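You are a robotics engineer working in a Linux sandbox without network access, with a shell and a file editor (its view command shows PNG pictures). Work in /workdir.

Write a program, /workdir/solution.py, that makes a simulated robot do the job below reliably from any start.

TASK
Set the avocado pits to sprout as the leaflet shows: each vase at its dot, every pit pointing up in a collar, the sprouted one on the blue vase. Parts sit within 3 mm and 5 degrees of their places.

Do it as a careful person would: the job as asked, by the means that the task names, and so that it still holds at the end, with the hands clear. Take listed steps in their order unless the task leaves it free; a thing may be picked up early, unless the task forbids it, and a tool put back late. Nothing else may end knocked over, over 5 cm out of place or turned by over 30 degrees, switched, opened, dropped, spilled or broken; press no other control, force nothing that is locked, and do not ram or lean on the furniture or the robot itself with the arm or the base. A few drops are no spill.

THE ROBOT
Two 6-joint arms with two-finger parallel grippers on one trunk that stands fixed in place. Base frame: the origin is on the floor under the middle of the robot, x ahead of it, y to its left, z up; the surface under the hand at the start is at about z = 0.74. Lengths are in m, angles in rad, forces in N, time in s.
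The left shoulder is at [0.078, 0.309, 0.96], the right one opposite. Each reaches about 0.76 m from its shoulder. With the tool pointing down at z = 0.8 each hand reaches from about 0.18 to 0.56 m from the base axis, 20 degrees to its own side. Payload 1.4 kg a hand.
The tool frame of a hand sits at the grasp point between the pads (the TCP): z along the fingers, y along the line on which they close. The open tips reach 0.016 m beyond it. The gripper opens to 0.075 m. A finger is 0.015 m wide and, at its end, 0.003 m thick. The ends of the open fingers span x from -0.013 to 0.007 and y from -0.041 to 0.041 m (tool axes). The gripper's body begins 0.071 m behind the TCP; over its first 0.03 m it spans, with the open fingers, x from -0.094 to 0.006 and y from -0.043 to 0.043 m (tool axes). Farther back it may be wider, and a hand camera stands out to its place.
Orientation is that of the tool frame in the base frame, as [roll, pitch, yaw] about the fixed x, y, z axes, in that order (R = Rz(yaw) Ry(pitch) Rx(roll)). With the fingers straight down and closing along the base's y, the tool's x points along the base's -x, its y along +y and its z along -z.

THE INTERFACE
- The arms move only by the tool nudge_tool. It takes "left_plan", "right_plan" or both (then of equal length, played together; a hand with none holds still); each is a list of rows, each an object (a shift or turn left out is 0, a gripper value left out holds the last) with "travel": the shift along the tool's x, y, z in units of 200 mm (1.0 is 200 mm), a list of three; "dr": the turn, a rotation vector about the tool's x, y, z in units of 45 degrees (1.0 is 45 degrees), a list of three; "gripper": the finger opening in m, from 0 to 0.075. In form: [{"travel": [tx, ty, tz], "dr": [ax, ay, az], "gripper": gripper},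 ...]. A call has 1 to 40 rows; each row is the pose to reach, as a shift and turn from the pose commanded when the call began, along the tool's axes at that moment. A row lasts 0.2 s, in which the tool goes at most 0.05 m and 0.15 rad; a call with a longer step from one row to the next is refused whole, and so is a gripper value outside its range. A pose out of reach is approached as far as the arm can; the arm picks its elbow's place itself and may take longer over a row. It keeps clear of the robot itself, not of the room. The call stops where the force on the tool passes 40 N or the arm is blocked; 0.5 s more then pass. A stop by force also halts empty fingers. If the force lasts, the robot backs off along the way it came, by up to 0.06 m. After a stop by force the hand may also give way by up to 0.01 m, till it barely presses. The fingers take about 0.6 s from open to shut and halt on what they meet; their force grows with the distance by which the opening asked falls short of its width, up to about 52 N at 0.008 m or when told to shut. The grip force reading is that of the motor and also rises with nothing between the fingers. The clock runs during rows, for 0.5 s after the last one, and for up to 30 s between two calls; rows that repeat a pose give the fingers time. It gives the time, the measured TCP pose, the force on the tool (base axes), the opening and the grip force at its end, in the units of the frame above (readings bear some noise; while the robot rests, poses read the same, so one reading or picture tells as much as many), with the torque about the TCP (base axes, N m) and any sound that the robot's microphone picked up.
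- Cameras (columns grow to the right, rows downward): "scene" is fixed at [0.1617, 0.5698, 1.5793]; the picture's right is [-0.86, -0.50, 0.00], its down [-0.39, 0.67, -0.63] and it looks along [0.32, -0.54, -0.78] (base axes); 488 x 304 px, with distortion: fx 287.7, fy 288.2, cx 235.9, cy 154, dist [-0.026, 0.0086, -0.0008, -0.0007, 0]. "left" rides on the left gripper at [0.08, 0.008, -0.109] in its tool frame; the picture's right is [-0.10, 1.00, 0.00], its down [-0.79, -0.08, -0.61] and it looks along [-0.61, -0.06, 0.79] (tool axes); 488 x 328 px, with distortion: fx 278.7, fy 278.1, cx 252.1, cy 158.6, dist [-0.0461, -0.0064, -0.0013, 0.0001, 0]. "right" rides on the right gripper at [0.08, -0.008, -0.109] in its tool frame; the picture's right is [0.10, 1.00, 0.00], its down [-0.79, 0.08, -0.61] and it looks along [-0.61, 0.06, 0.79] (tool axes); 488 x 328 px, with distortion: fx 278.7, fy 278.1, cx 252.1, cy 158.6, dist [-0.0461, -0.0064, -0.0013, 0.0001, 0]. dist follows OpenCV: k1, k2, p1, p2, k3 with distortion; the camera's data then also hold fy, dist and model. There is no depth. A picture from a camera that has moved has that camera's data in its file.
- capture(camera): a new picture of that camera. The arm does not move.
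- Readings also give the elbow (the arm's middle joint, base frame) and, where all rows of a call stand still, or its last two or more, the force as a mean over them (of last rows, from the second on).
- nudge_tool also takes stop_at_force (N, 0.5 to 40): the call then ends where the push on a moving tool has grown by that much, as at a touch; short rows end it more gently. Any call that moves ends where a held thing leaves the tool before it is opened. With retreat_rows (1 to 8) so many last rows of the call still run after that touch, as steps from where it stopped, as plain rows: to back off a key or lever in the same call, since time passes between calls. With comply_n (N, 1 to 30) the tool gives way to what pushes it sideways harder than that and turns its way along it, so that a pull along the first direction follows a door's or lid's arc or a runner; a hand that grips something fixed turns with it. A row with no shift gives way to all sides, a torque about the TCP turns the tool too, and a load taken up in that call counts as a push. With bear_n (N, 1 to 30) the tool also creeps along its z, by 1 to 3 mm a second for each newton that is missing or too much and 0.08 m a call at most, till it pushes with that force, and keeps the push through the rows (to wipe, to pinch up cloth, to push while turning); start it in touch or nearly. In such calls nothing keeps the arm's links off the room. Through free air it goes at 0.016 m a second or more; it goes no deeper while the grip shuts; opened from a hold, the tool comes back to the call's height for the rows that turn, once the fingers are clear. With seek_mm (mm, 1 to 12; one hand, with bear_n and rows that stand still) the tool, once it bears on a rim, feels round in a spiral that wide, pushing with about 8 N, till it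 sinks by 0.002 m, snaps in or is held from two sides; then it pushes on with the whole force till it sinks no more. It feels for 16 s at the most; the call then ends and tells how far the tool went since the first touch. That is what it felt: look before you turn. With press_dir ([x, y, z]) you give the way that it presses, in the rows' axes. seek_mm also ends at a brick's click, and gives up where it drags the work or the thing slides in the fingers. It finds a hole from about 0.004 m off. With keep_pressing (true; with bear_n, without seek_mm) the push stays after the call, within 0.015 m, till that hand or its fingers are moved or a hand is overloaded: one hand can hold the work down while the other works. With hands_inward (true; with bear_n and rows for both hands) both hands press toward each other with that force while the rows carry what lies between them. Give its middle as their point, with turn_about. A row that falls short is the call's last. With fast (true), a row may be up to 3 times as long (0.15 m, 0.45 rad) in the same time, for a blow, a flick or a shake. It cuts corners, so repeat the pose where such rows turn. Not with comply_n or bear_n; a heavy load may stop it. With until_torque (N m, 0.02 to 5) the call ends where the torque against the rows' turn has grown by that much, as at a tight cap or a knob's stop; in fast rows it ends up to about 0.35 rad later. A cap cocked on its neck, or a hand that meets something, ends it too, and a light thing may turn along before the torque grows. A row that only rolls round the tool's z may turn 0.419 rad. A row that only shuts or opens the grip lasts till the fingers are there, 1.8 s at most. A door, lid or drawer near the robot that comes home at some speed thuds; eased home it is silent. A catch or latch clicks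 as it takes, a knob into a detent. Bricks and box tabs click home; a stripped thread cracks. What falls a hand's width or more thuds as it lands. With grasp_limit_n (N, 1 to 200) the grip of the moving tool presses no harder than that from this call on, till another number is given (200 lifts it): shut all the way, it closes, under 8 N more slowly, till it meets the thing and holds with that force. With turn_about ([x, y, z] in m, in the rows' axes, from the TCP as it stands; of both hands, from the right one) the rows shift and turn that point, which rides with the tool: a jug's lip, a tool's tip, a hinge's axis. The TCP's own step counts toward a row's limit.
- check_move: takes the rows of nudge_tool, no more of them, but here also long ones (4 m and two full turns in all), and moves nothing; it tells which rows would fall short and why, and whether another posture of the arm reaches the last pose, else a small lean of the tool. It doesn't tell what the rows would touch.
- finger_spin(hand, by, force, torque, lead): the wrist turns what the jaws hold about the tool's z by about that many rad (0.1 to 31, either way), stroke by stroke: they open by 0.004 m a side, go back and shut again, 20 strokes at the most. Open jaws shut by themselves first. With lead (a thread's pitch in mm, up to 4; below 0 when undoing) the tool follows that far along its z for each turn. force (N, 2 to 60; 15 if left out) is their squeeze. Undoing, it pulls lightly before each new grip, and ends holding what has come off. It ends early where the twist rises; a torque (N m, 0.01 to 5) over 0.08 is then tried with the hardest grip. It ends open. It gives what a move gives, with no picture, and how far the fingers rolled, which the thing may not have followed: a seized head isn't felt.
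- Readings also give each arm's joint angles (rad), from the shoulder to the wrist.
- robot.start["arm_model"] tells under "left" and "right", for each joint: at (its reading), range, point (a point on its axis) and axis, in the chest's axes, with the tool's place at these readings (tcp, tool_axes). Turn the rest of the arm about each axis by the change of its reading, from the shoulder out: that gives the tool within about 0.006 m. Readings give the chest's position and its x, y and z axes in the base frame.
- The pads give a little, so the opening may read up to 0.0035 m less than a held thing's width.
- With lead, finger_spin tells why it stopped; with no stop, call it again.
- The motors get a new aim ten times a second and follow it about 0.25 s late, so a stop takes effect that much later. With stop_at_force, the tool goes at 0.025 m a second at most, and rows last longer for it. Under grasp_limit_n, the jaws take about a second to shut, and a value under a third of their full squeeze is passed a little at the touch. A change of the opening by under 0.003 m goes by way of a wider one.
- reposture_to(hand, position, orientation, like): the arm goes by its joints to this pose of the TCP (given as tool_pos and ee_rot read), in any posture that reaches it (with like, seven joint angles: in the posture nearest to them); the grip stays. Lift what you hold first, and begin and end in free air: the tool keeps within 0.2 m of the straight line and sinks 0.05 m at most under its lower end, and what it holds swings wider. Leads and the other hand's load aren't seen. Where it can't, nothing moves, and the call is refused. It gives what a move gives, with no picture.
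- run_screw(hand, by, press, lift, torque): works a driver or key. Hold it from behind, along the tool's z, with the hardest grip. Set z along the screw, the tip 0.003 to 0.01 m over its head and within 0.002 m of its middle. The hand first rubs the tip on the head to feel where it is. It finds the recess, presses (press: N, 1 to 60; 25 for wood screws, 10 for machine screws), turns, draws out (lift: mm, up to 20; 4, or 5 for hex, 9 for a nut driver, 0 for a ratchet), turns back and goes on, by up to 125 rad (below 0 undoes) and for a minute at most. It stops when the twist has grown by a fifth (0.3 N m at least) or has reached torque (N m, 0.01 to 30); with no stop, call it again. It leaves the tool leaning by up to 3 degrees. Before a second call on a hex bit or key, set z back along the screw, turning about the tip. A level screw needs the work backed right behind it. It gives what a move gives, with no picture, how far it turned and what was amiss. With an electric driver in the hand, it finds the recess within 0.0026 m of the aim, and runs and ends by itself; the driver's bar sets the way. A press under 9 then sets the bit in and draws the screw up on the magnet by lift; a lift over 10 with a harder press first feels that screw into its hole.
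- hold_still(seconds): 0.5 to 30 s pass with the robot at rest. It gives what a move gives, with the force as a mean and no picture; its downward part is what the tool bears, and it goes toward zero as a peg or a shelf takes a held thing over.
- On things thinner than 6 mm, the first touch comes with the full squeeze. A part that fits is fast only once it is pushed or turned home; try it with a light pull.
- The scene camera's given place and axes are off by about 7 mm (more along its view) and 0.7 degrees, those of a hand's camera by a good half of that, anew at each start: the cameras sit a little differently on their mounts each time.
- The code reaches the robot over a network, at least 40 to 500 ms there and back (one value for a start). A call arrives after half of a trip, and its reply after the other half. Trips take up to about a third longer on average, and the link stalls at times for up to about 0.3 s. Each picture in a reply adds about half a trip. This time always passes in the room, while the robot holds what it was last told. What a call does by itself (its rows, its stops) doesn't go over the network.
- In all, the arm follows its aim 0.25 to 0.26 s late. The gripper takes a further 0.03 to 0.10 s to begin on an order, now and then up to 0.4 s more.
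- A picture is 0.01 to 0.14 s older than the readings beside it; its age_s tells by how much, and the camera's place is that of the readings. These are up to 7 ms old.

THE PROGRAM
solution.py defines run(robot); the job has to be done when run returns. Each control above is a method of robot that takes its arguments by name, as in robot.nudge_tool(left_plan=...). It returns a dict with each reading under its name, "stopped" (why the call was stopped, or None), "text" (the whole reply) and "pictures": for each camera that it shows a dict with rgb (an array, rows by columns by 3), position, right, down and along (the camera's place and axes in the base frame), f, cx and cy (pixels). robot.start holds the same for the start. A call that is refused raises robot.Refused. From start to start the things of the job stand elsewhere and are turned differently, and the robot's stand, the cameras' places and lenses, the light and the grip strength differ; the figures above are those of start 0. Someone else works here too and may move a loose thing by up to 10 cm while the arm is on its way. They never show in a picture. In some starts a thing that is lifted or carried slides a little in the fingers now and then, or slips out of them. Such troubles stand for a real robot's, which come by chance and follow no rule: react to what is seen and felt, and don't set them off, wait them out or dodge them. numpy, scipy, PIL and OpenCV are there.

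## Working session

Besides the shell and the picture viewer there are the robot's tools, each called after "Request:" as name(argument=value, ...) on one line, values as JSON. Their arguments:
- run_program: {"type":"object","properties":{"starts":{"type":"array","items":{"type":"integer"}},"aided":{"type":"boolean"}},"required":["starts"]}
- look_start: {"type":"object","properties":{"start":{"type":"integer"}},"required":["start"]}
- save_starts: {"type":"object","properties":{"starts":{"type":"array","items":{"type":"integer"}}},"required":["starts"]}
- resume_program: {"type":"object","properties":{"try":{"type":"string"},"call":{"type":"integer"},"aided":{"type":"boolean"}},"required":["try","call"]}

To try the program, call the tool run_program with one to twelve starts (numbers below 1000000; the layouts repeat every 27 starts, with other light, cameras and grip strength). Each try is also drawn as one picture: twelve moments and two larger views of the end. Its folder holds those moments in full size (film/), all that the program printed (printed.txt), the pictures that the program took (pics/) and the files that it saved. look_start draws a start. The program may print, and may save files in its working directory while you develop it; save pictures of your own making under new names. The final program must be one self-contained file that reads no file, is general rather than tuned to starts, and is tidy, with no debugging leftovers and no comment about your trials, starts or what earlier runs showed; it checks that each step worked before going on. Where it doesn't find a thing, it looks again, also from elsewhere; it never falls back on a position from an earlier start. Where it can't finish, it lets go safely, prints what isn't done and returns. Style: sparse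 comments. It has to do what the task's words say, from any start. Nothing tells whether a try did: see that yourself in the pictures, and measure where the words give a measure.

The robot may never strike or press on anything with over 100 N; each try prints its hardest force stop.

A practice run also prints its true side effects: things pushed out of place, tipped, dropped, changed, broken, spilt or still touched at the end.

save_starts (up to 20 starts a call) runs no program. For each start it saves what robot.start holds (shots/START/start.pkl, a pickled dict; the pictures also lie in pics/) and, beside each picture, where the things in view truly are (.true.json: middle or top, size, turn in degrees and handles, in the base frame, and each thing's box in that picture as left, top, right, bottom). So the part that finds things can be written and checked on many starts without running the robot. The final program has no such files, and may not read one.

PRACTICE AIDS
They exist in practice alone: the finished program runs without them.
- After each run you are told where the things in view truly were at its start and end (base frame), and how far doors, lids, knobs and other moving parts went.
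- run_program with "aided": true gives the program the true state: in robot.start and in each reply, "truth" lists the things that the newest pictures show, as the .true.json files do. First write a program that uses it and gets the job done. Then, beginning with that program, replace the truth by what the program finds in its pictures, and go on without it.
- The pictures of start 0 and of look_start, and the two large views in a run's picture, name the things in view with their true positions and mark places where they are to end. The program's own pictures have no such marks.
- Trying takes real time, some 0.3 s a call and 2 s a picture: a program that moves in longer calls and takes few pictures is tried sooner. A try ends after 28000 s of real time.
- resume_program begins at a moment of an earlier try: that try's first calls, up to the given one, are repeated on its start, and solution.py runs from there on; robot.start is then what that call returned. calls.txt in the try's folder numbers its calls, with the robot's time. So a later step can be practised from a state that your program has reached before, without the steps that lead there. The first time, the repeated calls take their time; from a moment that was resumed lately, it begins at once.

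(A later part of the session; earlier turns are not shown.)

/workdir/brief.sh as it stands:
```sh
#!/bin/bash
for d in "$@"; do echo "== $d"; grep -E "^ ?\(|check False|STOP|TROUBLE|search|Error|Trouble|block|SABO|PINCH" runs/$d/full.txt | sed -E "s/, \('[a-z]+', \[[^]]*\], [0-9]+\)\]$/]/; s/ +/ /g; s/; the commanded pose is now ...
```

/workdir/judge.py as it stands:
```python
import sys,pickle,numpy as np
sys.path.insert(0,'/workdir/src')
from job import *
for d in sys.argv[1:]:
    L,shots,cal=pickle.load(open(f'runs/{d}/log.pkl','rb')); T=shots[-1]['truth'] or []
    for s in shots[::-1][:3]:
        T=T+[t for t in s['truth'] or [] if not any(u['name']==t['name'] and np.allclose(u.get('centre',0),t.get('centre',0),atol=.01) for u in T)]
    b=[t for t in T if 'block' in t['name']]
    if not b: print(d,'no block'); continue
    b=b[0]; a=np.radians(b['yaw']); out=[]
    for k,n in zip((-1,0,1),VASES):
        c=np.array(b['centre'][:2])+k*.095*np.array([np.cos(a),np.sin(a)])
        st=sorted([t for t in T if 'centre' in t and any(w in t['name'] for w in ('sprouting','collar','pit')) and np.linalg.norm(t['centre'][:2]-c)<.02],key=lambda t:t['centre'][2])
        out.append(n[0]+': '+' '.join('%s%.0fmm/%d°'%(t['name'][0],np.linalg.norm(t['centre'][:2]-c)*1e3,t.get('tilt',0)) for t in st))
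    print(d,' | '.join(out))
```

Request:
run_program(starts=[108,114,115,116,123,132,134,124,113,118,125,126], aided=true)

```text
start 108: the program ran to its end; ended at 1886 s after 1017 calls; force stops 0; side effects: none; picture: runs/036_start108/film.png
truly, at the start (base frame, m): stone vase block middle [0.664, -0.008, 0.767], turned 84.0 degrees; orange sprouting vase middle [0.512, 0.235, 0.787], turned 92.0 degrees; white pit collar middle [0.497, 0.07, 0.765], turned -23.0 degrees; plain avocado pit middle [0.496, -0.256, 0.781], turned -90.0 degrees; green sprouting vase middle [0.391, 0.1, 0.785], turned 157.0 degrees; white pit collar middle [0.384, -0.015, 0.753], turned -131.0 degrees; plain avocado pit middle [0.576, -0.321, 0.781], turned -90.0 degrees; blue sprouting vase middle [0.583, 0.376, 0.764], turned -178.0 degrees; white pit collar middle [0.406, -0.156, 0.754], turned -19.0 degrees; sprouted avocado pit middle [0.656, -0.256, 0.801], turned -90.0 degrees; short slate board middle [0.574, -0.046, 0.751], turned -90.0 degrees
truly, at the end (base frame, m): stone vase block middle [0.664, -0.008, 0.767], turned 84.0 degrees; orange sprouting vase middle [0.654, -0.102, 0.799], turned 49.0 degrees; white pit collar middle [0.655, -0.103, 0.837], turned -47.0 degrees; plain avocado pit middle [0.663, -0.008, 0.878], turned -108.0 degrees; green sprouting vase middle [0.663, -0.007, 0.809], turned 123.0 degrees; white pit collar middle [0.663, -0.008, 0.857], turned -144.0 degrees; plain avocado pit middle [0.655, -0.103, 0.858], turned -72.0 degrees; blue sprouting vase middle [0.675, 0.086, 0.819], turned 45.0 degrees; white pit collar middle [0.676, 0.086, 0.877], turned 35.0 degrees; sprouted avocado pit middle [0.675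, 0.086, 0.919], turned -83.0 degrees; red tape gun middle [0.424, 0.619, 0.769], turned 10.0 degrees
truly, parts that move: brown carton right bottom flap turns from 90 (shut) to 0 (open) degrees: -0 at the start, -0 to -0 on the way, -0 at the end
cpu 68 pics 250 done 111111111 trouble 1 [312]  check True [ 1.9  -0.02 57.27] [-1.3   1.49 -0.62] [(

start 114: the program ran to its end; ended at 658 s after 358 calls; force stops 0; side effects: none; picture: runs/036_start114/film.png
truly, at the start (base frame, m): stone vase block middle [0.555, 0.044, 0.767], turned -90.0 degrees; orange sprouting vase middle [0.513, 0.41, 0.775], turned 89.0 degrees; white pit collar middle [0.359, 0.22, 0.758], turned 130.0 degrees; plain avocado pit middle [0.444, -0.165, 0.781], turned -91.0 degrees; green sprouting vase middle [0.441, 0.24, 0.797], turned -90.0 degrees; white pit collar middle [0.386, 0.048, 0.765], turned -172.0 degrees; plain avocado pit middle [0.523, -0.231, 0.781], turned -91.0 degrees; blue sprouting vase middle [0.592, 0.462, 0.764], turned -177.0 degrees; white pit collar middle [0.462, -0.05, 0.765], turned -126.0 degrees; sprouted avocado pit middle [0.604, -0.166, 0.801], turned -91.0 degrees; red tape gun middle [0.374, 0.719, 0.769], turned 10.0 degrees
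truly, at the end (base frame, m): stone vase block middle [0.555, 0.044, 0.767], turned -90.0 degrees; orange sprouting vase middle [0.555, 0.139, 0.799], turned 64.0 degrees; white pit collar middle [0.554, -0.05, 0.877], turned 127.0 degrees; plain avocado pit middle [0.554, 0.14, 0.858], turned -59.0 degrees; green sprouting vase middle [0.554, 0.044, 0.809], turned -110.0 degrees; white pit collar middle [0.554, 0.14, 0.837], turned -150.0 degrees; plain avocado pit middle [0.555, 0.045, 0.878], turned -65.0 degrees; blue sprouting vase middle [0.553, -0.05, 0.819], turned 21.0 degrees; white pit collar middle [0.555, 0.045, 0.857], turned -119.0 degrees; sprouted avocado pit middle [0.553, -0.049, 0.919], turned -74.0 degrees; red tape gun middle [0.374, 0.719, 0.769], turned 10.0 degrees
cpu 35 pics 92 done 111111111 trouble 0 [108]    track sprout 98 0.67 0.67 0.73 1.5 [-0.05 -0.53  1.

start 115: the program ran to its end; ended at 708 s after 452 calls; force stops 0; side effects: none; picture: runs/036_start115/film.png
truly, at the start (base frame, m): stone vase block middle [0.546, 0.033, 0.767], turned 88.0 degrees; orange sprouting vase middle [0.51, 0.293, 0.787], turned 127.0 degrees; white pit collar middle [0.378, 0.118, 0.765], turned -38.0 degrees; plain avocado pit middle [0.445, -0.21, 0.781], turned -90.0 degrees; green sprouting vase middle [0.423, 0.226, 0.797], turned -46.0 degrees; white pit collar middle [0.38, 0.028, 0.765], turned 58.0 degrees; plain avocado pit middle [0.525, -0.275, 0.781], turned -90.0 degrees; blue sprouting vase middle [0.647, 0.409, 0.763], turned 179.0 degrees; white pit collar middle [0.335, -0.071, 0.753], turned -168.0 degrees; short slate board middle [0.525, 0.0, 0.751], turned -90.0 degrees
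truly, at the end (base frame, m): stone vase block middle [0.546, 0.033, 0.767], turned 88.0 degrees; orange sprouting vase middle [0.542, -0.062, 0.799], turned 91.0 degrees; white pit collar middle [0.55, 0.129, 0.877], turned -26.0 degrees; plain avocado pit middle [0.542, -0.062, 0.858], turned -76.0 degrees; green sprouting vase middle [0.547, 0.033, 0.809], turned -61.0 degrees; white pit collar middle [0.542, -0.062, 0.837], turned 62.0 degrees; plain avocado pit middle [0.548, 0.033, 0.878], turned -64.0 degrees; blue sprouting vase middle [0.55, 0.128, 0.819], turned 75.0 degrees; white pit collar middle [0.548, 0.033, 0.857], turned -144.0 degrees; sprouted avocado pit middle [0.55, 0.129, 0.919], turned -58.0 degrees; red tape gun middle [0.374, 0.669, 0.769], turned 10.0 degrees
truly, parts that move: brown carton right wall turns from 90 (shut) to 0 (open) degrees: 2 at the start, 2 to 2 on the way, 2 at the end
cpu 33 pics 110 done 111111111 trouble 0 [143]    track sprout 92 0.78 0.78 0.73 0.9 [ 1.96  0.39 -0.

start 116: the program ran to its end; ended at 688 s after 403 calls; force stops 0; side effects: none; picture: runs/036_start116/film.png
truly, at the start (base frame, m): stone vase block middle [0.583, 0.16, 0.767], turned 95.0 degrees; orange sprouting vase middle [0.5, 0.418, 0.787], turned 92.0 degrees; white pit collar middle [0.36, 0.259, 0.759], turned 76.0 degrees; plain avocado pit middle [0.445, -0.11, 0.781], turned -90.0 degrees; green sprouting vase middle [0.44, 0.295, 0.797], turned -90.0 degrees; white pit collar middle [0.354, 0.14, 0.759], turned 151.0 degrees; plain avocado pit middle [0.525, -0.175, 0.781], turned -90.0 degrees; blue sprouting vase middle [0.622, 0.521, 0.764], turned 5.0 degrees; white pit collar middle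 [0.459, -0.001, 0.765], turned 141.0 degrees; sprouted avocado pit middle [0.606, -0.11, 0.801], turned -90.0 degrees; short slate board middle [0.525, 0.1, 0.751], turned -90.0 degrees
truly, at the end (base frame, m): stone vase block middle [0.583, 0.16, 0.767], turned 95.0 degrees; orange sprouting vase middle [0.591, 0.065, 0.799], turned 48.0 degrees; white pit collar middle [0.584, 0.16, 0.857], turned -52.0 degrees; plain avocado pit middle [0.592, 0.066, 0.858], turned -61.0 degrees; green sprouting vase middle [0.584, 0.16, 0.809], turned -105.0 degrees; white pit collar middle [0.574, 0.254, 0.877], turned -80.0 degrees; plain avocado pit middle [0.584, 0.16, 0.878], turned -55.0 degrees; blue sprouting vase middle [0.574, 0.255, 0.819], turned -156.0 degrees; white pit collar middle [0.592, 0.066, 0.837], turned 157.0 degrees; sprouted avocado pit middle [0.576, 0.254, 0.919], turned -82.0 degrees; red tape gun middle [0.374, 0.769, 0.769], turned 10.0 degrees
cpu 50 pics 110 done 111111111 trouble 0 [128]  check True [ 2.71  0.13 57.24] [-2.36 -1.18  0.44] [(

start 123: the program ran to its end; ended at 822 s after 446 calls; force stops 0; side effects: none; picture: runs/036_start123/film.png
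truly, at the start (base frame, m): stone vase block middle [0.555, 0.05, 0.767], turned -90.0 degrees; orange sprouting vase middle [0.571, 0.375, 0.787], turned 21.0 degrees; white pit collar middle [0.435, 0.14, 0.765], turned -90.0 degrees; plain avocado pit middle [0.445, -0.16, 0.781], turned -90.0 degrees; green sprouting vase middle [0.428, 0.214, 0.797], turned 133.0 degrees; white pit collar middle [0.349, 0.119, 0.753], turned -104.0 degrees; plain avocado pit middle [0.525, -0.225, 0.781], turned -90.0 degrees; blue sprouting vase middle [0.759, 0.28, 0.764], turned -94.0 degrees; white pit collar middle [0.399, -0.027, 0.765], turned 162.0 degrees; sprouted avocado pit middle [0.606, -0.16, 0.801], turned -90.0 degrees; short slate board middle [0.525, 0.05, 0.751], turned -90.0 degrees
truly, at the end (base frame, m): stone vase block middle [0.555, 0.05, 0.767], turned -90.0 degrees; orange sprouting vase middle [0.556, 0.145, 0.799], turned 11.0 degrees; white pit collar middle [0.557, 0.145, 0.837], turned -89.0 degrees; plain avocado pit middle [0.557, 0.145, 0.858], turned -54.0 degrees; green sprouting vase middle [0.556, 0.05, 0.809], turned 116.0 degrees; white pit collar middle [0.556, -0.044, 0.877], turned -106.0 degrees; plain avocado pit middle [0.556, 0.049, 0.878], turned -65.0 degrees; blue sprouting vase middle [0.555, -0.044, 0.819], turned -76.0 degrees; white pit collar middle [0.556, 0.049, 0.857], turned 175.0 degrees; sprouted avocado pit middle [0.555, -0.044, 0.919], turned -57.0 degrees; red tape gun middle [0.374, 0.719, 0.769], turned 10.0 degrees
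cpu 43 pics 114 done 111111111 trouble 0 [137]  check True [ 2.84 -0.5  57.23] [ 2.57 -0.81 -2.4 ] [(

start 132: the program ran to its end; ended at 817 s after 357 calls; force stops 0; side effects: none; picture: runs/036_start132/film.png
truly, at the start (base frame, m): stone vase block middle [0.533, 0.102, 0.767], turned 88.0 degrees; orange sprouting vase middle [0.513, 0.324, 0.787], turned 39.0 degrees; white pit collar middle [0.404, 0.113, 0.765], turned 31.0 degrees; plain avocado pit middle [0.446, -0.21, 0.781], turned -90.0 degrees; green sprouting vase middle [0.441, 0.224, 0.797], turned -19.0 degrees; white pit collar middle [0.435, 0.0, 0.765], turned -90.0 degrees; plain avocado pit middle [0.526, -0.275, 0.781], turned -90.0 degrees; blue sprouting vase middle [0.765, 0.235, 0.764], turned -91.0 degrees; white pit collar middle [0.359, -0.021, 0.758], turned -90.0 degrees; sprouted avocado pit middle [0.606, -0.21, 0.801], turned -90.0 degrees; red tape gun middle [0.374, 0.669, 0.769], turned 10.0 degrees
truly, at the end (base frame, m): stone vase block middle [0.533, 0.102, 0.767], turned 88.0 degrees; orange sprouting vase middle [0.529, 0.008, 0.799], turned 10.0 degrees; white pit collar middle [0.404, 0.113, 0.765], turned 31.0 degrees; plain avocado pit middle [0.446, -0.21, 0.781], turned -90.0 degrees; green sprouting vase middle [0.534, 0.103, 0.809], turned -30.0 degrees; white pit collar middle [0.435, 0.0, 0.765], turned -90.0 degrees; plain avocado pit middle [0.526, -0.275, 0.781], turned -90.0 degrees; blue sprouting vase middle [0.624, 0.681, 0.764], turned -114.0 degrees; white pit collar middle [0.359, -0.021, 0.758], turned -90.0 degrees; sprouted avocado pit middle [0.606, -0.21, 0.801], turned -90.0 degrees; red tape gun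 middle [0.374, 0.669, 0.769], turned 10.0 degrees
truly, parts that move: brown carton right wall turns from 90 (shut) to 0 (open) degrees: 2 at the start, 2 to 2 on the way, 2 at the end; brown carton back top flap turns from 90 (shut) to 0 (open) degrees: 0 at the start, 0 to 0 on the way, 0 at the end; brown carton right bottom flap turns from 90 (shut) to 0 (open) degrees: -0 at the start, -0 to -0 on the way, -0 at the end; brown carton back wall turns from 90 (shut) to 0 (open) degrees: 178 at the start, 178 to 178 on the way, 178 at the end; brown carton right top flap turns from 90 (shut) to 0 (open) degrees: -0 at the start, -0 to -0 on the way, -0 at the end
cpu 102 pics 137 done 110000000 trouble 13 watch.Trouble: a part could not be seated

start 134: the program ran to its end; ended at 719 s after 396 calls; force stops 0; side effects: none; picture: runs/036_start134/film.png
truly, at the start (base frame, m): stone vase block middle [0.555, 0.05, 0.767], turned -90.0 degrees; orange sprouting vase middle [0.589, 0.408, 0.775], turned -150.0 degrees; white pit collar middle [0.442, 0.162, 0.765], turned -162.0 degrees; plain avocado pit middle [0.445, -0.16, 0.781], turned -90.0 degrees; green sprouting vase middle [0.493, 0.276, 0.797], turned 140.0 degrees; white pit collar middle [0.354, 0.133, 0.759], turned 31.0 degrees; plain avocado pit middle [0.525, -0.225, 0.781], turned -90.0 degrees; blue sprouting vase middle [0.749, 0.387, 0.764], turned -86.0 degrees; white pit collar middle [0.448, -0.028, 0.765], turned 178.0 degrees; sprouted avocado pit middle [0.606, -0.16, 0.801], turned -90.0 degrees; red tape gun middle [0.374, 0.719, 0.769], turned 10.0 degrees
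truly, at the end (base frame, m): stone vase block middle [0.555, 0.05, 0.767], turned -90.0 degrees; orange sprouting vase middle [0.555, 0.146, 0.799], turned -178.0 degrees; white pit collar middle [0.556, 0.146, 0.837], turned -157.0 degrees; plain avocado pit middle [0.556, 0.146, 0.858], turned -56.0 degrees; green sprouting vase middle [0.554, 0.051, 0.809], turned 113.0 degrees; white pit collar middle [0.555, -0.045, 0.877], turned -98.0 degrees; plain avocado pit middle [0.554, 0.05, 0.878], turned -65.0 degrees; blue sprouting vase middle [0.556, -0.045, 0.819], turned -37.0 degrees; white pit collar middle [0.554, 0.05, 0.857], turned -175.0 degrees; sprouted avocado pit middle [0.556, -0.045, 0.919], turned -82.0 degrees
cpu 53 pics 112 done 111111111 trouble 0 [130]  check True [-1.97  0.09 57.27] [-0.28  0.52  2.58] [(

start 124: the program ran to its end; ended at 685 s after 403 calls; force stops 0; side effects: none; picture: runs/036_start124/film.png
truly, at the start (base frame, m): stone vase block middle [0.552, -0.01, 0.767], turned -100.0 degrees; orange sprouting vase middle [0.526, 0.273, 0.787], turned -149.0 degrees; white pit collar middle [0.424, 0.115, 0.765], turned 178.0 degrees; plain avocado pit middle [0.438, -0.204, 0.781], turned -87.0 degrees; green sprouting vase middle [0.376, 0.209, 0.797], turned 107.0 degrees; white pit collar middle [0.318, 0.054, 0.753], turned -106.0 degrees; plain avocado pit middle [0.522, -0.264, 0.781], turned -87.0 degrees; blue sprouting vase middle [0.69, 0.297, 0.791], turned 116.0 degrees; white pit collar middle [0.377, -0.103, 0.765], turned -164.0 degrees; sprouted avocado pit middle [0.598, -0.195, 0.801], turned -87.0 degrees; short slate board middle [0.506, 0.01, 0.751], turned -87.0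 degrees
truly, at the end (base frame, m): stone vase block middle [0.552, -0.01, 0.767], turned -100.0 degrees; orange sprouting vase middle [0.57, 0.083, 0.799], turned -172.0 degrees; white pit collar middle [0.552, -0.01, 0.857], turned 158.0 degrees; plain avocado pit middle [0.571, 0.083, 0.858], turned -58.0 degrees; green sprouting vase middle [0.553, -0.01, 0.809], turned 77.0 degrees; white pit collar middle [0.536, -0.105, 0.877], turned -131.0 degrees; plain avocado pit middle [0.553, -0.01, 0.878], turned -68.0 degrees; blue sprouting vase middle [0.536, -0.105, 0.819], turned 88.0 degrees; white pit collar middle [0.571, 0.083, 0.837], turned -136.0 degrees; sprouted avocado pit middle [0.536, -0.104, 0.919], turned -74.0 degrees
cpu 50 pics 103 done 111111111 trouble 0 [120]    track sprout 99 0.72 0.72 0.72 2.2 [ 0.75 -0.5   0.

start 113: the program ran to its end; ended at 650 s after 340 calls; force stops 0; side effects: none; picture: runs/036_start113/film.png
truly, at the start (base frame, m): stone vase block middle [0.605, -0.05, 0.767], turned -90.0 degrees; orange sprouting vase middle [0.538, 0.236, 0.787], turned 103.0 degrees; white pit collar middle [0.401, 0.061, 0.753], turned 12.0 degrees; plain avocado pit middle [0.495, -0.26, 0.781], turned -90.0 degrees; green sprouting vase middle [0.452, 0.182, 0.797], turned 94.0 degrees; white pit collar middle [0.429, -0.063, 0.765], turned 129.0 degrees; plain avocado pit middle [0.575, -0.325, 0.781], turned -90.0 degrees; blue sprouting vase middle [0.658, 0.243, 0.807], turned 6.0 degrees; white pit collar middle [0.409, -0.17, 0.759], turned -23.0 degrees; sprouted avocado pit middle [0.656, -0.26, 0.801], turned -90.0 degrees; short slate board middle [0.575, -0.05, 0.751], turned -90.0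 degrees
truly, at the end (base frame, m): stone vase block middle [0.605, -0.05, 0.767], turned -90.0 degrees; orange sprouting vase middle [0.604, 0.045, 0.799], turned 109.0 degrees; white pit collar middle [0.607, -0.05, 0.857], turned 16.0 degrees; plain avocado pit middle [0.607, -0.05, 0.878], turned -77.0 degrees; green sprouting vase middle [0.606, -0.05, 0.809], turned 68.0 degrees; white pit collar middle [0.604, 0.045, 0.837], turned 145.0 degrees; plain avocado pit middle [0.604, 0.045, 0.858], turned -45.0 degrees; blue sprouting vase middle [0.604, -0.145, 0.819], turned -11.0 degrees; white pit collar middle [0.604, -0.144, 0.877], turned -120.0 degrees; sprouted avocado pit middle [0.605, -0.144, 0.919], turned -76.0 degrees; red tape gun middle [0.424, 0.619, 0.769], turned 10.0 degrees
truly, parts that move: brown carton right bottom flap turns from 90 (shut) to 0 (open) degrees: -0 at the start, -0 to -0 on the way, -0 at the end
cpu 27 pics 91 done 111111111 trouble 0 [113]    track sprout 87 0.77 0.77 0.72 1.8 [ 0.42 -0.28  0.

start 118: the program ran to its end; ended at 825 s after 434 calls; force stops 0; side effects: none; picture: runs/036_start118/film.png
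truly, at the start (base frame, m): stone vase block middle [0.625, 0.095, 0.767], turned -85.0 degrees; orange sprouting vase middle [0.525, 0.32, 0.787], turned -90.0 degrees; white pit collar middle [0.461, 0.088, 0.765], turned -171.0 degrees; plain avocado pit middle [0.445, -0.16, 0.781], turned -90.0 degrees; green sprouting vase middle [0.481, 0.251, 0.797], turned -166.0 degrees; white pit collar middle [0.356, 0.041, 0.759], turned 23.0 degrees; plain avocado pit middle [0.525, -0.225, 0.781], turned -90.0 degrees; blue sprouting vase middle [0.653, 0.354, 0.807], turned 103.0 degrees; white pit collar middle [0.45, -0.089, 0.765], turned -80.0 degrees; sprouted avocado pit middle [0.606, -0.16, 0.801], turned -90.0 degrees; red tape gun middle [0.374, 0.719, 0.769], turned 10.0 degrees
truly, at the end (base frame, m): stone vase block middle [0.625, 0.095, 0.767], turned -85.0 degrees; orange sprouting vase middle [0.618, 0.19, 0.799], turned -57.0 degrees; white pit collar middle [0.619, 0.19, 0.837], turned -153.0 degrees; plain avocado pit middle [0.619, 0.19, 0.858], turned -54.0 degrees; green sprouting vase middle [0.626, 0.094, 0.809], turned -177.0 degrees; white pit collar middle [0.633, 0.0, 0.877], turned -116.0 degrees; plain avocado pit middle [0.627, 0.094, 0.878], turned -48.0 degrees; blue sprouting vase middle [0.632, 0.001, 0.819], turned 85.0 degrees; white pit collar middle [0.627, 0.094, 0.857], turned -60.0 degrees; sprouted avocado pit middle [0.633, 0.001, 0.919], turned -73.0 degrees; red tape gun middle [0.374, 0.719, 0.769], turned 10.0 degrees
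cpu 41 pics 106 done 111111111 trouble 0 [127]    track sprout 86 0.83 0.83 0.69 1.8 [-0.22 -0.07 -0.

start 125: the program ran to its end; ended at 616 s after 323 calls; force stops 0; side effects: none; picture: runs/036_start125/film.png
truly, at the start (base frame, m): stone vase block middle [0.555, 0.05, 0.767], turned -90.0 degrees; orange sprouting vase middle [0.528, 0.3, 0.787], turned 58.0 degrees; white pit collar middle [0.357, 0.147, 0.759], turned 155.0 degrees; plain avocado pit middle [0.445, -0.16, 0.781], turned -90.0 degrees; green sprouting vase middle [0.447, 0.284, 0.797], turned 66.0 degrees; white pit collar middle [0.414, 0.007, 0.765], turned 7.0 degrees; plain avocado pit middle [0.525, -0.225, 0.781], turned -90.0 degrees; blue sprouting vase middle [0.587, 0.404, 0.795], turned -166.0 degrees; white pit collar middle [0.34, -0.021, 0.753], turned 83.0 degrees; sprouted avocado pit middle [0.606, -0.16, 0.801], turned -90.0 degrees; red tape gun middle [0.374, 0.719, 0.769], turned 10.0 degrees
truly, at the end (base frame, m): stone vase block middle [0.555, 0.05, 0.767], turned -90.0 degrees; orange sprouting vase middle [0.554, 0.145, 0.799], turned 40.0 degrees; white pit collar middle [0.555, -0.044, 0.877], turned 31.0 degrees; plain avocado pit middle [0.554, 0.145, 0.858], turned -59.0 degrees; green sprouting vase middle [0.556, 0.05, 0.809], turned 39.0 degrees; white pit collar middle [0.554, 0.145, 0.837], turned 29.0 degrees; plain avocado pit middle [0.555, 0.051, 0.878], turned -64.0 degrees; blue sprouting vase middle [0.555, -0.044, 0.819], turned 159.0 degrees; white pit collar middle [0.555, 0.051, 0.857], turned 79.0 degrees; sprouted avocado pit middle [0.555, -0.044, 0.919], turned -67.0 degrees
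cpu 28 pics 89 done 111111111 trouble 0 [104]    track sprout 94 0.76 0.76 0.73 1.1 [-0.25 -0.4  -0.

start 126: the program ran to its end; ended at 682 s after 394 calls; force stops 0; side effects: none; picture: runs/036_start126/film.png
truly, at the start (base frame, m): stone vase block middle [0.555, 0.05, 0.767], turned -90.0 degrees; orange sprouting vase middle [0.51, 0.261, 0.787], turned -39.0 degrees; white pit collar middle [0.345, 0.186, 0.753], turned -145.0 degrees; plain avocado pit middle [0.445, -0.16, 0.781], turned -90.0 degrees; green sprouting vase middle [0.43, 0.206, 0.797], turned 153.0 degrees; white pit collar middle [0.411, 0.088, 0.765], turned 23.0 degrees; plain avocado pit middle [0.526, -0.225, 0.781], turned -90.0 degrees; blue sprouting vase middle [0.633, 0.371, 0.807], turned -64.0 degrees; white pit collar middle [0.356, -0.072, 0.759], turned 83.0 degrees; sprouted avocado pit middle [0.606, -0.16, 0.801], turned -90.0 degrees; red tape gun middle [0.374, 0.719, 0.769], turned 10.0 degrees
truly, at the end (base frame, m): stone vase block middle [0.555, 0.05, 0.767], turned -90.0 degrees; orange sprouting vase middle [0.555, 0.144, 0.799], turned -49.0 degrees; white pit collar middle [0.554, 0.05, 0.857], turned -142.0 degrees; plain avocado pit middle [0.555, 0.144, 0.858], turned -53.0 degrees; green sprouting vase middle [0.554, 0.05, 0.809], turned 136.0 degrees; white pit collar middle [0.555, 0.144, 0.837], turned 34.0 degrees; plain avocado pit middle [0.554, 0.05, 0.878], turned -65.0 degrees; blue sprouting vase middle [0.555, -0.045, 0.819], turned -98.0 degrees; white pit collar middle [0.555, -0.043, 0.877], turned -158.0 degrees; sprouted avocado pit middle [0.555, -0.043, 0.919], turned -47.0 degrees
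cpu 30 pics 94 done 111111111 trouble 0 [113]    track sprout 94 0.76 0.76 0.76 1.0 [-0.54 -0.23  0.
```

```bash
cd /workdir; python judge.py $(ls runs | grep ^036); ./brief.sh 036_start132 036_start108
```

```text
036_start108 o: o0mm/0° w1mm/0° p1mm/3° | g: g1mm/0° w1mm/0° p1mm/2° | b: b1mm/0° w2mm/0° s1mm/2°
036_start113 o: o1mm/0° w1mm/0° p1mm/1° | g: g1mm/0° w2mm/0° p2mm/3° | b: b1mm/0° w1mm/0° s1mm/2°
036_start114 o: o0mm/0° w1mm/0° p1mm/1° | g: g1mm/0° w1mm/0° p1mm/1° | b: b2mm/0° w1mm/0° s3mm/1°
036_start115 o: o1mm/0° w1mm/0° p1mm/1° | g: g1mm/0° w2mm/0° p2mm/1° | b: b1mm/0° w1mm/0° s1mm/1°
036_start116 o: o0mm/0° w1mm/0° p1mm/1° | g: g1mm/0° w1mm/0° p1mm/2° | b: b1mm/0° w1mm/0° s1mm/3°
036_start118 o: o1mm/0° w2mm/0° p2mm/0° | g: g1mm/0° w2mm/0° p2mm/1° | b: b1mm/0° w0mm/0° s1mm/1°
036_start123 o: o1mm/0° w2mm/0° p2mm/2° | g: g1mm/0° w1mm/0° p1mm/2° | b: b1mm/0° w1mm/0° s1mm/1°
036_start124 o: o2mm/0° w3mm/0° p3mm/1° | g: g1mm/0° w0mm/0° p1mm/1° | b: b2mm/0° w2mm/0° s1mm/2°
036_start125 o: o1mm/0° w1mm/0° p1mm/1° | g: g1mm/0° w1mm/0° p1mm/1° | b: b1mm/0° w1mm/0° s1mm/1°
036_start126 o: o1mm/0° w1mm/0° p1mm/2° | g: g1mm/0° w1mm/0° p1mm/1° | b: b0mm/0° w2mm/0° s2mm/2°
036_start132 o: o1mm/0° | g: g1mm/0° | b: 
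036_start134 o: o1mm/0° w1mm/0° p1mm/1° | g: g1mm/0° w1mm/0° p1mm/2° | b: b1mm/0° w0mm/0° s1mm/2°
== 036_start132
 (orange, 0) orange left 0.3 h 0.038 lean 40 t 64
 (green, 0) green left 0.3 h 0.054 lean 40 t 129
 (blue, 0) blue left 19.0 h 0.009 lean 47 stopover t 172
 (blue, 0) blue left 0.7 h 0.064 lean 24 t 221
[31] STOP row 9 (left hand): the held thing left the tool [-4.4 -0.1 0.7] 0.0067 
 TROUBLE the left arm found no free way
 TROUBLE the left arm found no free way
 TROUBLE the left arm found no free way
 TROUBLE the left arm found no free way
 TROUBLE the left arm found no free way
 TROUBLE the left arm found no free way
 TROUBLE the left arm found no free way
 TROUBLE the left arm found no free way
 (blue, 0) blue left 1.0 h 0.064 lean 24 t 312
[60] STOP row 11 (left hand): the held thing left the tool [ 3.2 0.4 -1.3] 0.0112 
 TROUBLE the left arm found no free way
 search [blue] [0.39 0.39 0.76]
 search [blue] [0.48 0.4 0.76]
 search [blue] [0.26 0.42 0.76]
 search [blue] [ 0.31 -0.42 0.76]
 search [blue] [ 0.79 -0.47 0.76]
 search [blue] [0.81 0.37 0.76]
 search [blue] [ 0.22 -0.36 0.76]
 search [blue] [ 0.55 -0.53 0.76]
 search [blue] [ 0.43 -0.42 0.76]
 search [blue] [0.21 0.33 0.76]
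 search [blue] [0.63 0.4 0.76]
 search [blue] [0.8 0.49 0.76]
 search [blue] [0.47 0.43 0.76]
 search [blue] [0.57 0.4 0.76]
 search [blue] [0.35 0.45 0.76]
 search [blue] [0.24 0.39 0.76]
 search [blue] [0.72 0.34 0.76]
 search [blue] [ 0.34 -0.42 0.76]
 search [blue] [ 0.73 -0.41 0.76]
 search [blue] [ 0.3 -0.12 0.76]
 search [blue] [ 0.52 -0.47 0.76]
 search [blue] [ 0.25 -0.3 0.76]
 search [blue] [0.47 0.49 0.76]
 search [blue] [ 0.63 -0.02 0.77]
 TROUBLE no way was found to take the part
 search [blue] [0.38 0.42 0.76]
 search [blue] [0.47 0.46 0.76]
 search [blue] [0.27 0.39 0.76]
 search [blue] [ 0.31 -0.42 0.76]
 search [blue] [ 0.79 -0.47 0.76]
 search [blue] [0.81 0.37 0.76]
 search [blue] [ 0.43 -0.51 0.76]
 search [blue] [ 0.25 -0.3 0.76]
 search [blue] [ 0.55 -0.56 0.76]
 search [blue] [0.21 0.03 0.76]
 search [blue] [0.17 0.42 0.76]
 search [blue] [0.63 0.4 0.76]
 search [blue] [0.47 0.43 0.76]
 search [blue] [0.36 0.39 0.76]
 TROUBLE no way was found to take the part
 search [blue] [0.39 0.39 0.76]
 search [blue] [0.26 0.45 0.76]
 search [blue] [0.47 0.43 0.76]
 search [blue] [0.57 0.4 0.76]
 TROUBLE no way was found to take the part
 search [blue] [0.39 0.39 0.76]
 search [blue] [0.47 0.43 0.76]
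 search [blue] [0.47 0.43 0.76]
 search [blue] [0.36 0.36 0.76]
 TROUBLE no way was found to take the part
 raise Trouble(a part could not be seated)
watch.Trouble: a part could not be seated
== 036_start108
 (orange, 0) orange right 2.1 h 0.038 lean 60 t 68
 (green, 0) green right 0.4 h 0.054 lean 55 t 139
 (blue, 0) blue left 5.1 h 0.064 lean 11 stopover t 191
 (blue, 0) blue left 0.6 h 0.064 lean 25 t 249
 STOP row 2 (left hand): the force on the tool changed by as much as was asked; the commanded pose now lies on the rows line [-4. 
 (orange, 1) collar right 0.1 h 0.021 lean 45 t 307
 (green, 1) collar right 6.1 h 0.021 lean 55 t 371
 (blue, 1) collar left 2.4 h 0.021 lean 50 t 433
 (blue, 1) collar left 2.2 h 0.021 lean 50 t 464
 (orange, 2) pit right 1.1 h 0.021 lean 45 t 541
[95] check False [ 1.86 3.22 57.18] [ 3.31 1.59 -3.12] [(plain, [0.655, -0.101, 0.858], 4)]
 (orange, 2) pit right 8.6 h 0.021 lean 60 stopover t 621
 (orange, 2) pit right 1.1 h 0.021 lean 45 t 686
 STOP row 7 (right hand): the held thing left the tool [ 0. 0.8 -0.6] 0.0173 
 TROUBLE the lift was stopped
 (orange, 2) pit right 1.1 h 0.021 lean 41 t 770
[131] check False [ 9.57 4.93 56.28] [-1.36 -0.29 -2.1 ] [(plain, [0.655, -0.102, 0.858], 12)]
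 (orange, 2) pit right 7.1 h 0.021 lean 44 stopover t 837
 (orange, 2) pit right 1.1 h 0.021 lean 38 t 887
[150] check False [13.14 0.03 55.77] [-1.72 1.62 -2.1 ] [(plain, [0.655, -0.102, 0.858], 14)]
 (orange, 2) pit right 15.5 h 0.021 lean 62 t 961
[162] check False [ 9.38 1.24 56.51] [-0.18 1.59 -2.79] [(plain, [0.654, -0.102, 0.858], 11)]
 (orange, 2) pit right 15.7 h 0.021 lean 71 t 1030
[174] check False [ 4.89 5.52 56.82] [ 1.28 1.71 -2.45] [(plain, [0.654, -0.101, 0.858], 8)]
 (orange, 2) pit right 5.2 h 0.021 lean 43 t 1080
 (green, 2) pit right 18.2 h 0.021 lean 12 stopover t 1145
 (green, 2) pit right 13.9 h 0.021 lean 30 t 1215
[205] check False [-10.41 8.42 55.71] [ 0.78 -0.2 -0.02] [(plain, [0.661, -0.007, 0.878], 14)]
 (green, 2) pit left 7.5 h 0.021 lean 68 t 1290
 (blue, 2) sprout right 11.8 h 0.021 lean 55 stopover t 1370
 (blue, 2) sprout left 8.3 h 0.021 lean 55 t 1427
[238] check False [-0.34 -3.53 57.19] [ 1.8 -0. 0.51] [(white, [0.676, 0.086, 0.877], 0)]
 (blue, 2) sprout left 5.6 h 0.021 lean 49 t 1530
[250] check False [-3.89 -1.21 57.15] [ 2.94 -0.2 0.29] [(white, [0.676, 0.086, 0.877], 0)]
 (blue, 2) sprout left 4.9 h 0.021 lean 54 t 1585
[271] check False [ 3.04 -4.9 57.01] [ 0.52 3.6 -2.87] [(plain, [0.654, -0.102, 0.858], 6)]
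 (orange, 2) pit left 23.9 h 0.021 lean 64 t 1662
[282] check False [-11.89 8.89 55.34] [ 6.18 -2.2 -2.4 ] [(plain, [0.654, -0.102, 0.858], 17)]
 (orange, 2) pit left 10.0 h 0.021 lean 75 stopover t 1717
 (orange, 2) pit right 1.3 h 0.021 lean 60 t 1783
```

```bash
cd /workdir; grep -n -A60 "('blue', 0) blue left cost 19" runs/036_start132/full.txt | cut -c1-200 | head -90
```

```text
71: ('blue', 0) blue left cost 19.0 h 0.009 lean 47 stopover t 172
72-    track blue 104 0.77 0.77 0.66 91.4 [ 1.02 -1.62  0.26]
73-[22]    track blue 212 0.82 0.82 0.69 92.2 [-0.23  0.91 -1.13]
74-[23]    at [ 0.48 -0.09  1.12] [-1.8  0.5 -0.4]
75-    shut 0.0459 [-3.16 -0.91 -0.7 ]
76-    in hand [(100, 0.83, [0.1, 0.3, 0.1, -4.5, 0.3, -1.3]), (99, 0.86, [0.1, -0.6, 0.1, -5.2, 0.3, -1.7])] 0.0459
77-[25]    in hand [(99, 0.61, [0.1, 2.5, 0.1, -3.1, 0.3, -0.5]), (93, 0.82, [0.1, -2.4, 0.0, -5.9, 0.2, -3.0])] 0.0459
78-[26]      lower [ 0.03  0.82 19.38] [-1.2  0.3 -0.9] lag -1.6
79-      lower [ 0.22  0.06 14.11] [-1.5 -0.4 -0.2] lag -1.7
80-      lower [ 0.07 -0.05  8.81] [-1.  -0.1 -1.1] lag -1.9
81-      lower [ 0.21 -0.08  5.32] [ 0.  -0.7  0.4] lag -0.2
82-      lower [ 0.1  -0.03  0.08] [-1.7 -0.3  1.5] lag -1.7
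83-    track blue 110 0.75 0.75 0.81 90.0 [2.12 4.29 0.17]
84-[27]
85- ('blue', 0) blue left cost 0.7 h 0.064 lean 24 direct t 221
86-    track blue 124 0.76 0.76 0.8 86.4 [-0.98 -0.54 -0.86]
87-[28]    track blue 247 0.78 0.78 0.78 90.0 [0.07 0.25 1.46]
88-[29]    at [ 0.54 -0.12  0.14] [-0.3  0.3 -0.2]
89-    shut 0.0459 [ 0.17 -0.11  0.02]
90-    in hand [(97, 0.79, [-0.0, -0.2, 0.0, -0.3, 0.4, 0.4]), (99, 0.75, [-0.1, 1.6, 0.3, -0.8, 0.1, 2.8])] 0.0459
91-[31]    STOP stopped in row 9 (left hand): the held thing left the tool; the commanded pose is now the measured one [-4.4 -0.1  0.7] 0.0067 
92-  TROUBLE the left arm found no free way
93-  TROUBLE the left arm found no free way
94-  TROUBLE the left arm found no free way
95-  TROUBLE the left arm found no free way
96-  TROUBLE the left arm found no free way
97-  TROUBLE the left arm found no free way
98-  TROUBLE the left arm found no free way
99-  TROUBLE the left arm found no free way
100-    route 0.01 5
101-    track orange 165 0.71 0.71 0.59 0.0 [-0.85  0.13  1.03]
102-[32]    track green 190 0.66 0.66 0.87 0.0 [0.89 0.14 0.18]
103-[35]    track collar 221 0.81 0.81 0.57 28.6 [-0.66  0.11  0.15]
104-[38]    track collar 210 0.79 0.79 0.36 0.1 [-0.41 -0.23 -0.39]
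105-[41]    track collar 249 0.8 0.8 0.43 0.2 [ 0.24 -0.25  0.03]
106-[44]    track pit 130 0.91 0.91 0.91 0.2 [ 0.12 -0.36 -0.24]
107-[47]    track pit 96 0.82 0.82 0.84 0.2 [-0.2  -0.14  0.2 ]
108-[50]    track sprout 105 0.75 0.75 0.74 0.1 [ 1.09 -0.86  0.01]
109-[53]   ? blue [0.48 0.42 0.74] (0.65, 0.68, 0.65, 91, False)
110-   confirm blue [0.47 0.41 0.76] 0.65 [(0.72, 0.74, 0.72, 91)]
111-[56]
112- ('blue', 0) blue left cost 1.0 h 0.064 lean 24 direct t 312
113-    track blue 117 0.8 0.8 0.8 90.0 [-0.34  0.22  0.13]
114-[57]    track blue 253 0.73 0.73 0.8 89.9 [ 0.53 -0.02 -0.63]
115-[58]    at [-0.14  0.35  0.09] [-1.7  0.9  1.1]
116-    shut 0.0468 [0.84 0.02 0.04]
117-    in hand [(99, 0.83, [-0.0, -0.1, 0.0, -0.0, 0.2, 0.5]), (101, 0.81, [-0.0, -0.8, 0.0, 0.1, 0.2, 1.0])] 0.0468
118-[60]    STOP stopped in row 11 (left hand): the held thing left the tool; the commanded pose is now the measured one [ 3.2  0.4 -1.3] 0.0112 
119-  TROUBLE the left arm found no free way
120-    track orange 161 0.71 0.71 0.6 0.0 [-0.13 -0.26  0.45]
121-[61]    track green 192 0.65 0.65 0.87 0.0 [1.04 0.08 0.63]
122-[64]    track collar 204 0.83 0.83 0.38 29.1 [ 0.57 -0.32  0.8 ]
123-[67]    track collar 207 0.78 0.78 0.39 0.1 [ 0.61 -0.73  0.9 ]
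124-[70]    track collar 253 0.8 0.8 0.44 0.2 [0.09 0.01 0.09]
125-[73]    track pit 130 0.9 0.9 0.89 0.2 [0.   0.29 0.12]
126-[76]    track pit 93 0.89 0.89 0.86 0.5 [ 0.67  0.21 -0.18]
127-[79]    track sprout 94 0.74 0.74 0.77 0.4 [-0.06  0.14  0.28]
128-[82]   ? blue [0.57 0.53 0.74] (0.17, 0.18, 0.04, 77, False)
129-   search ['blue'] [0.39 0.39 0.76]
130-   ? blue [0.58 0.53 0.74] (0.22, 0.17, 0.05, 77, False)
131-   search ['blue'] [0.48 0.4  0.76]
```

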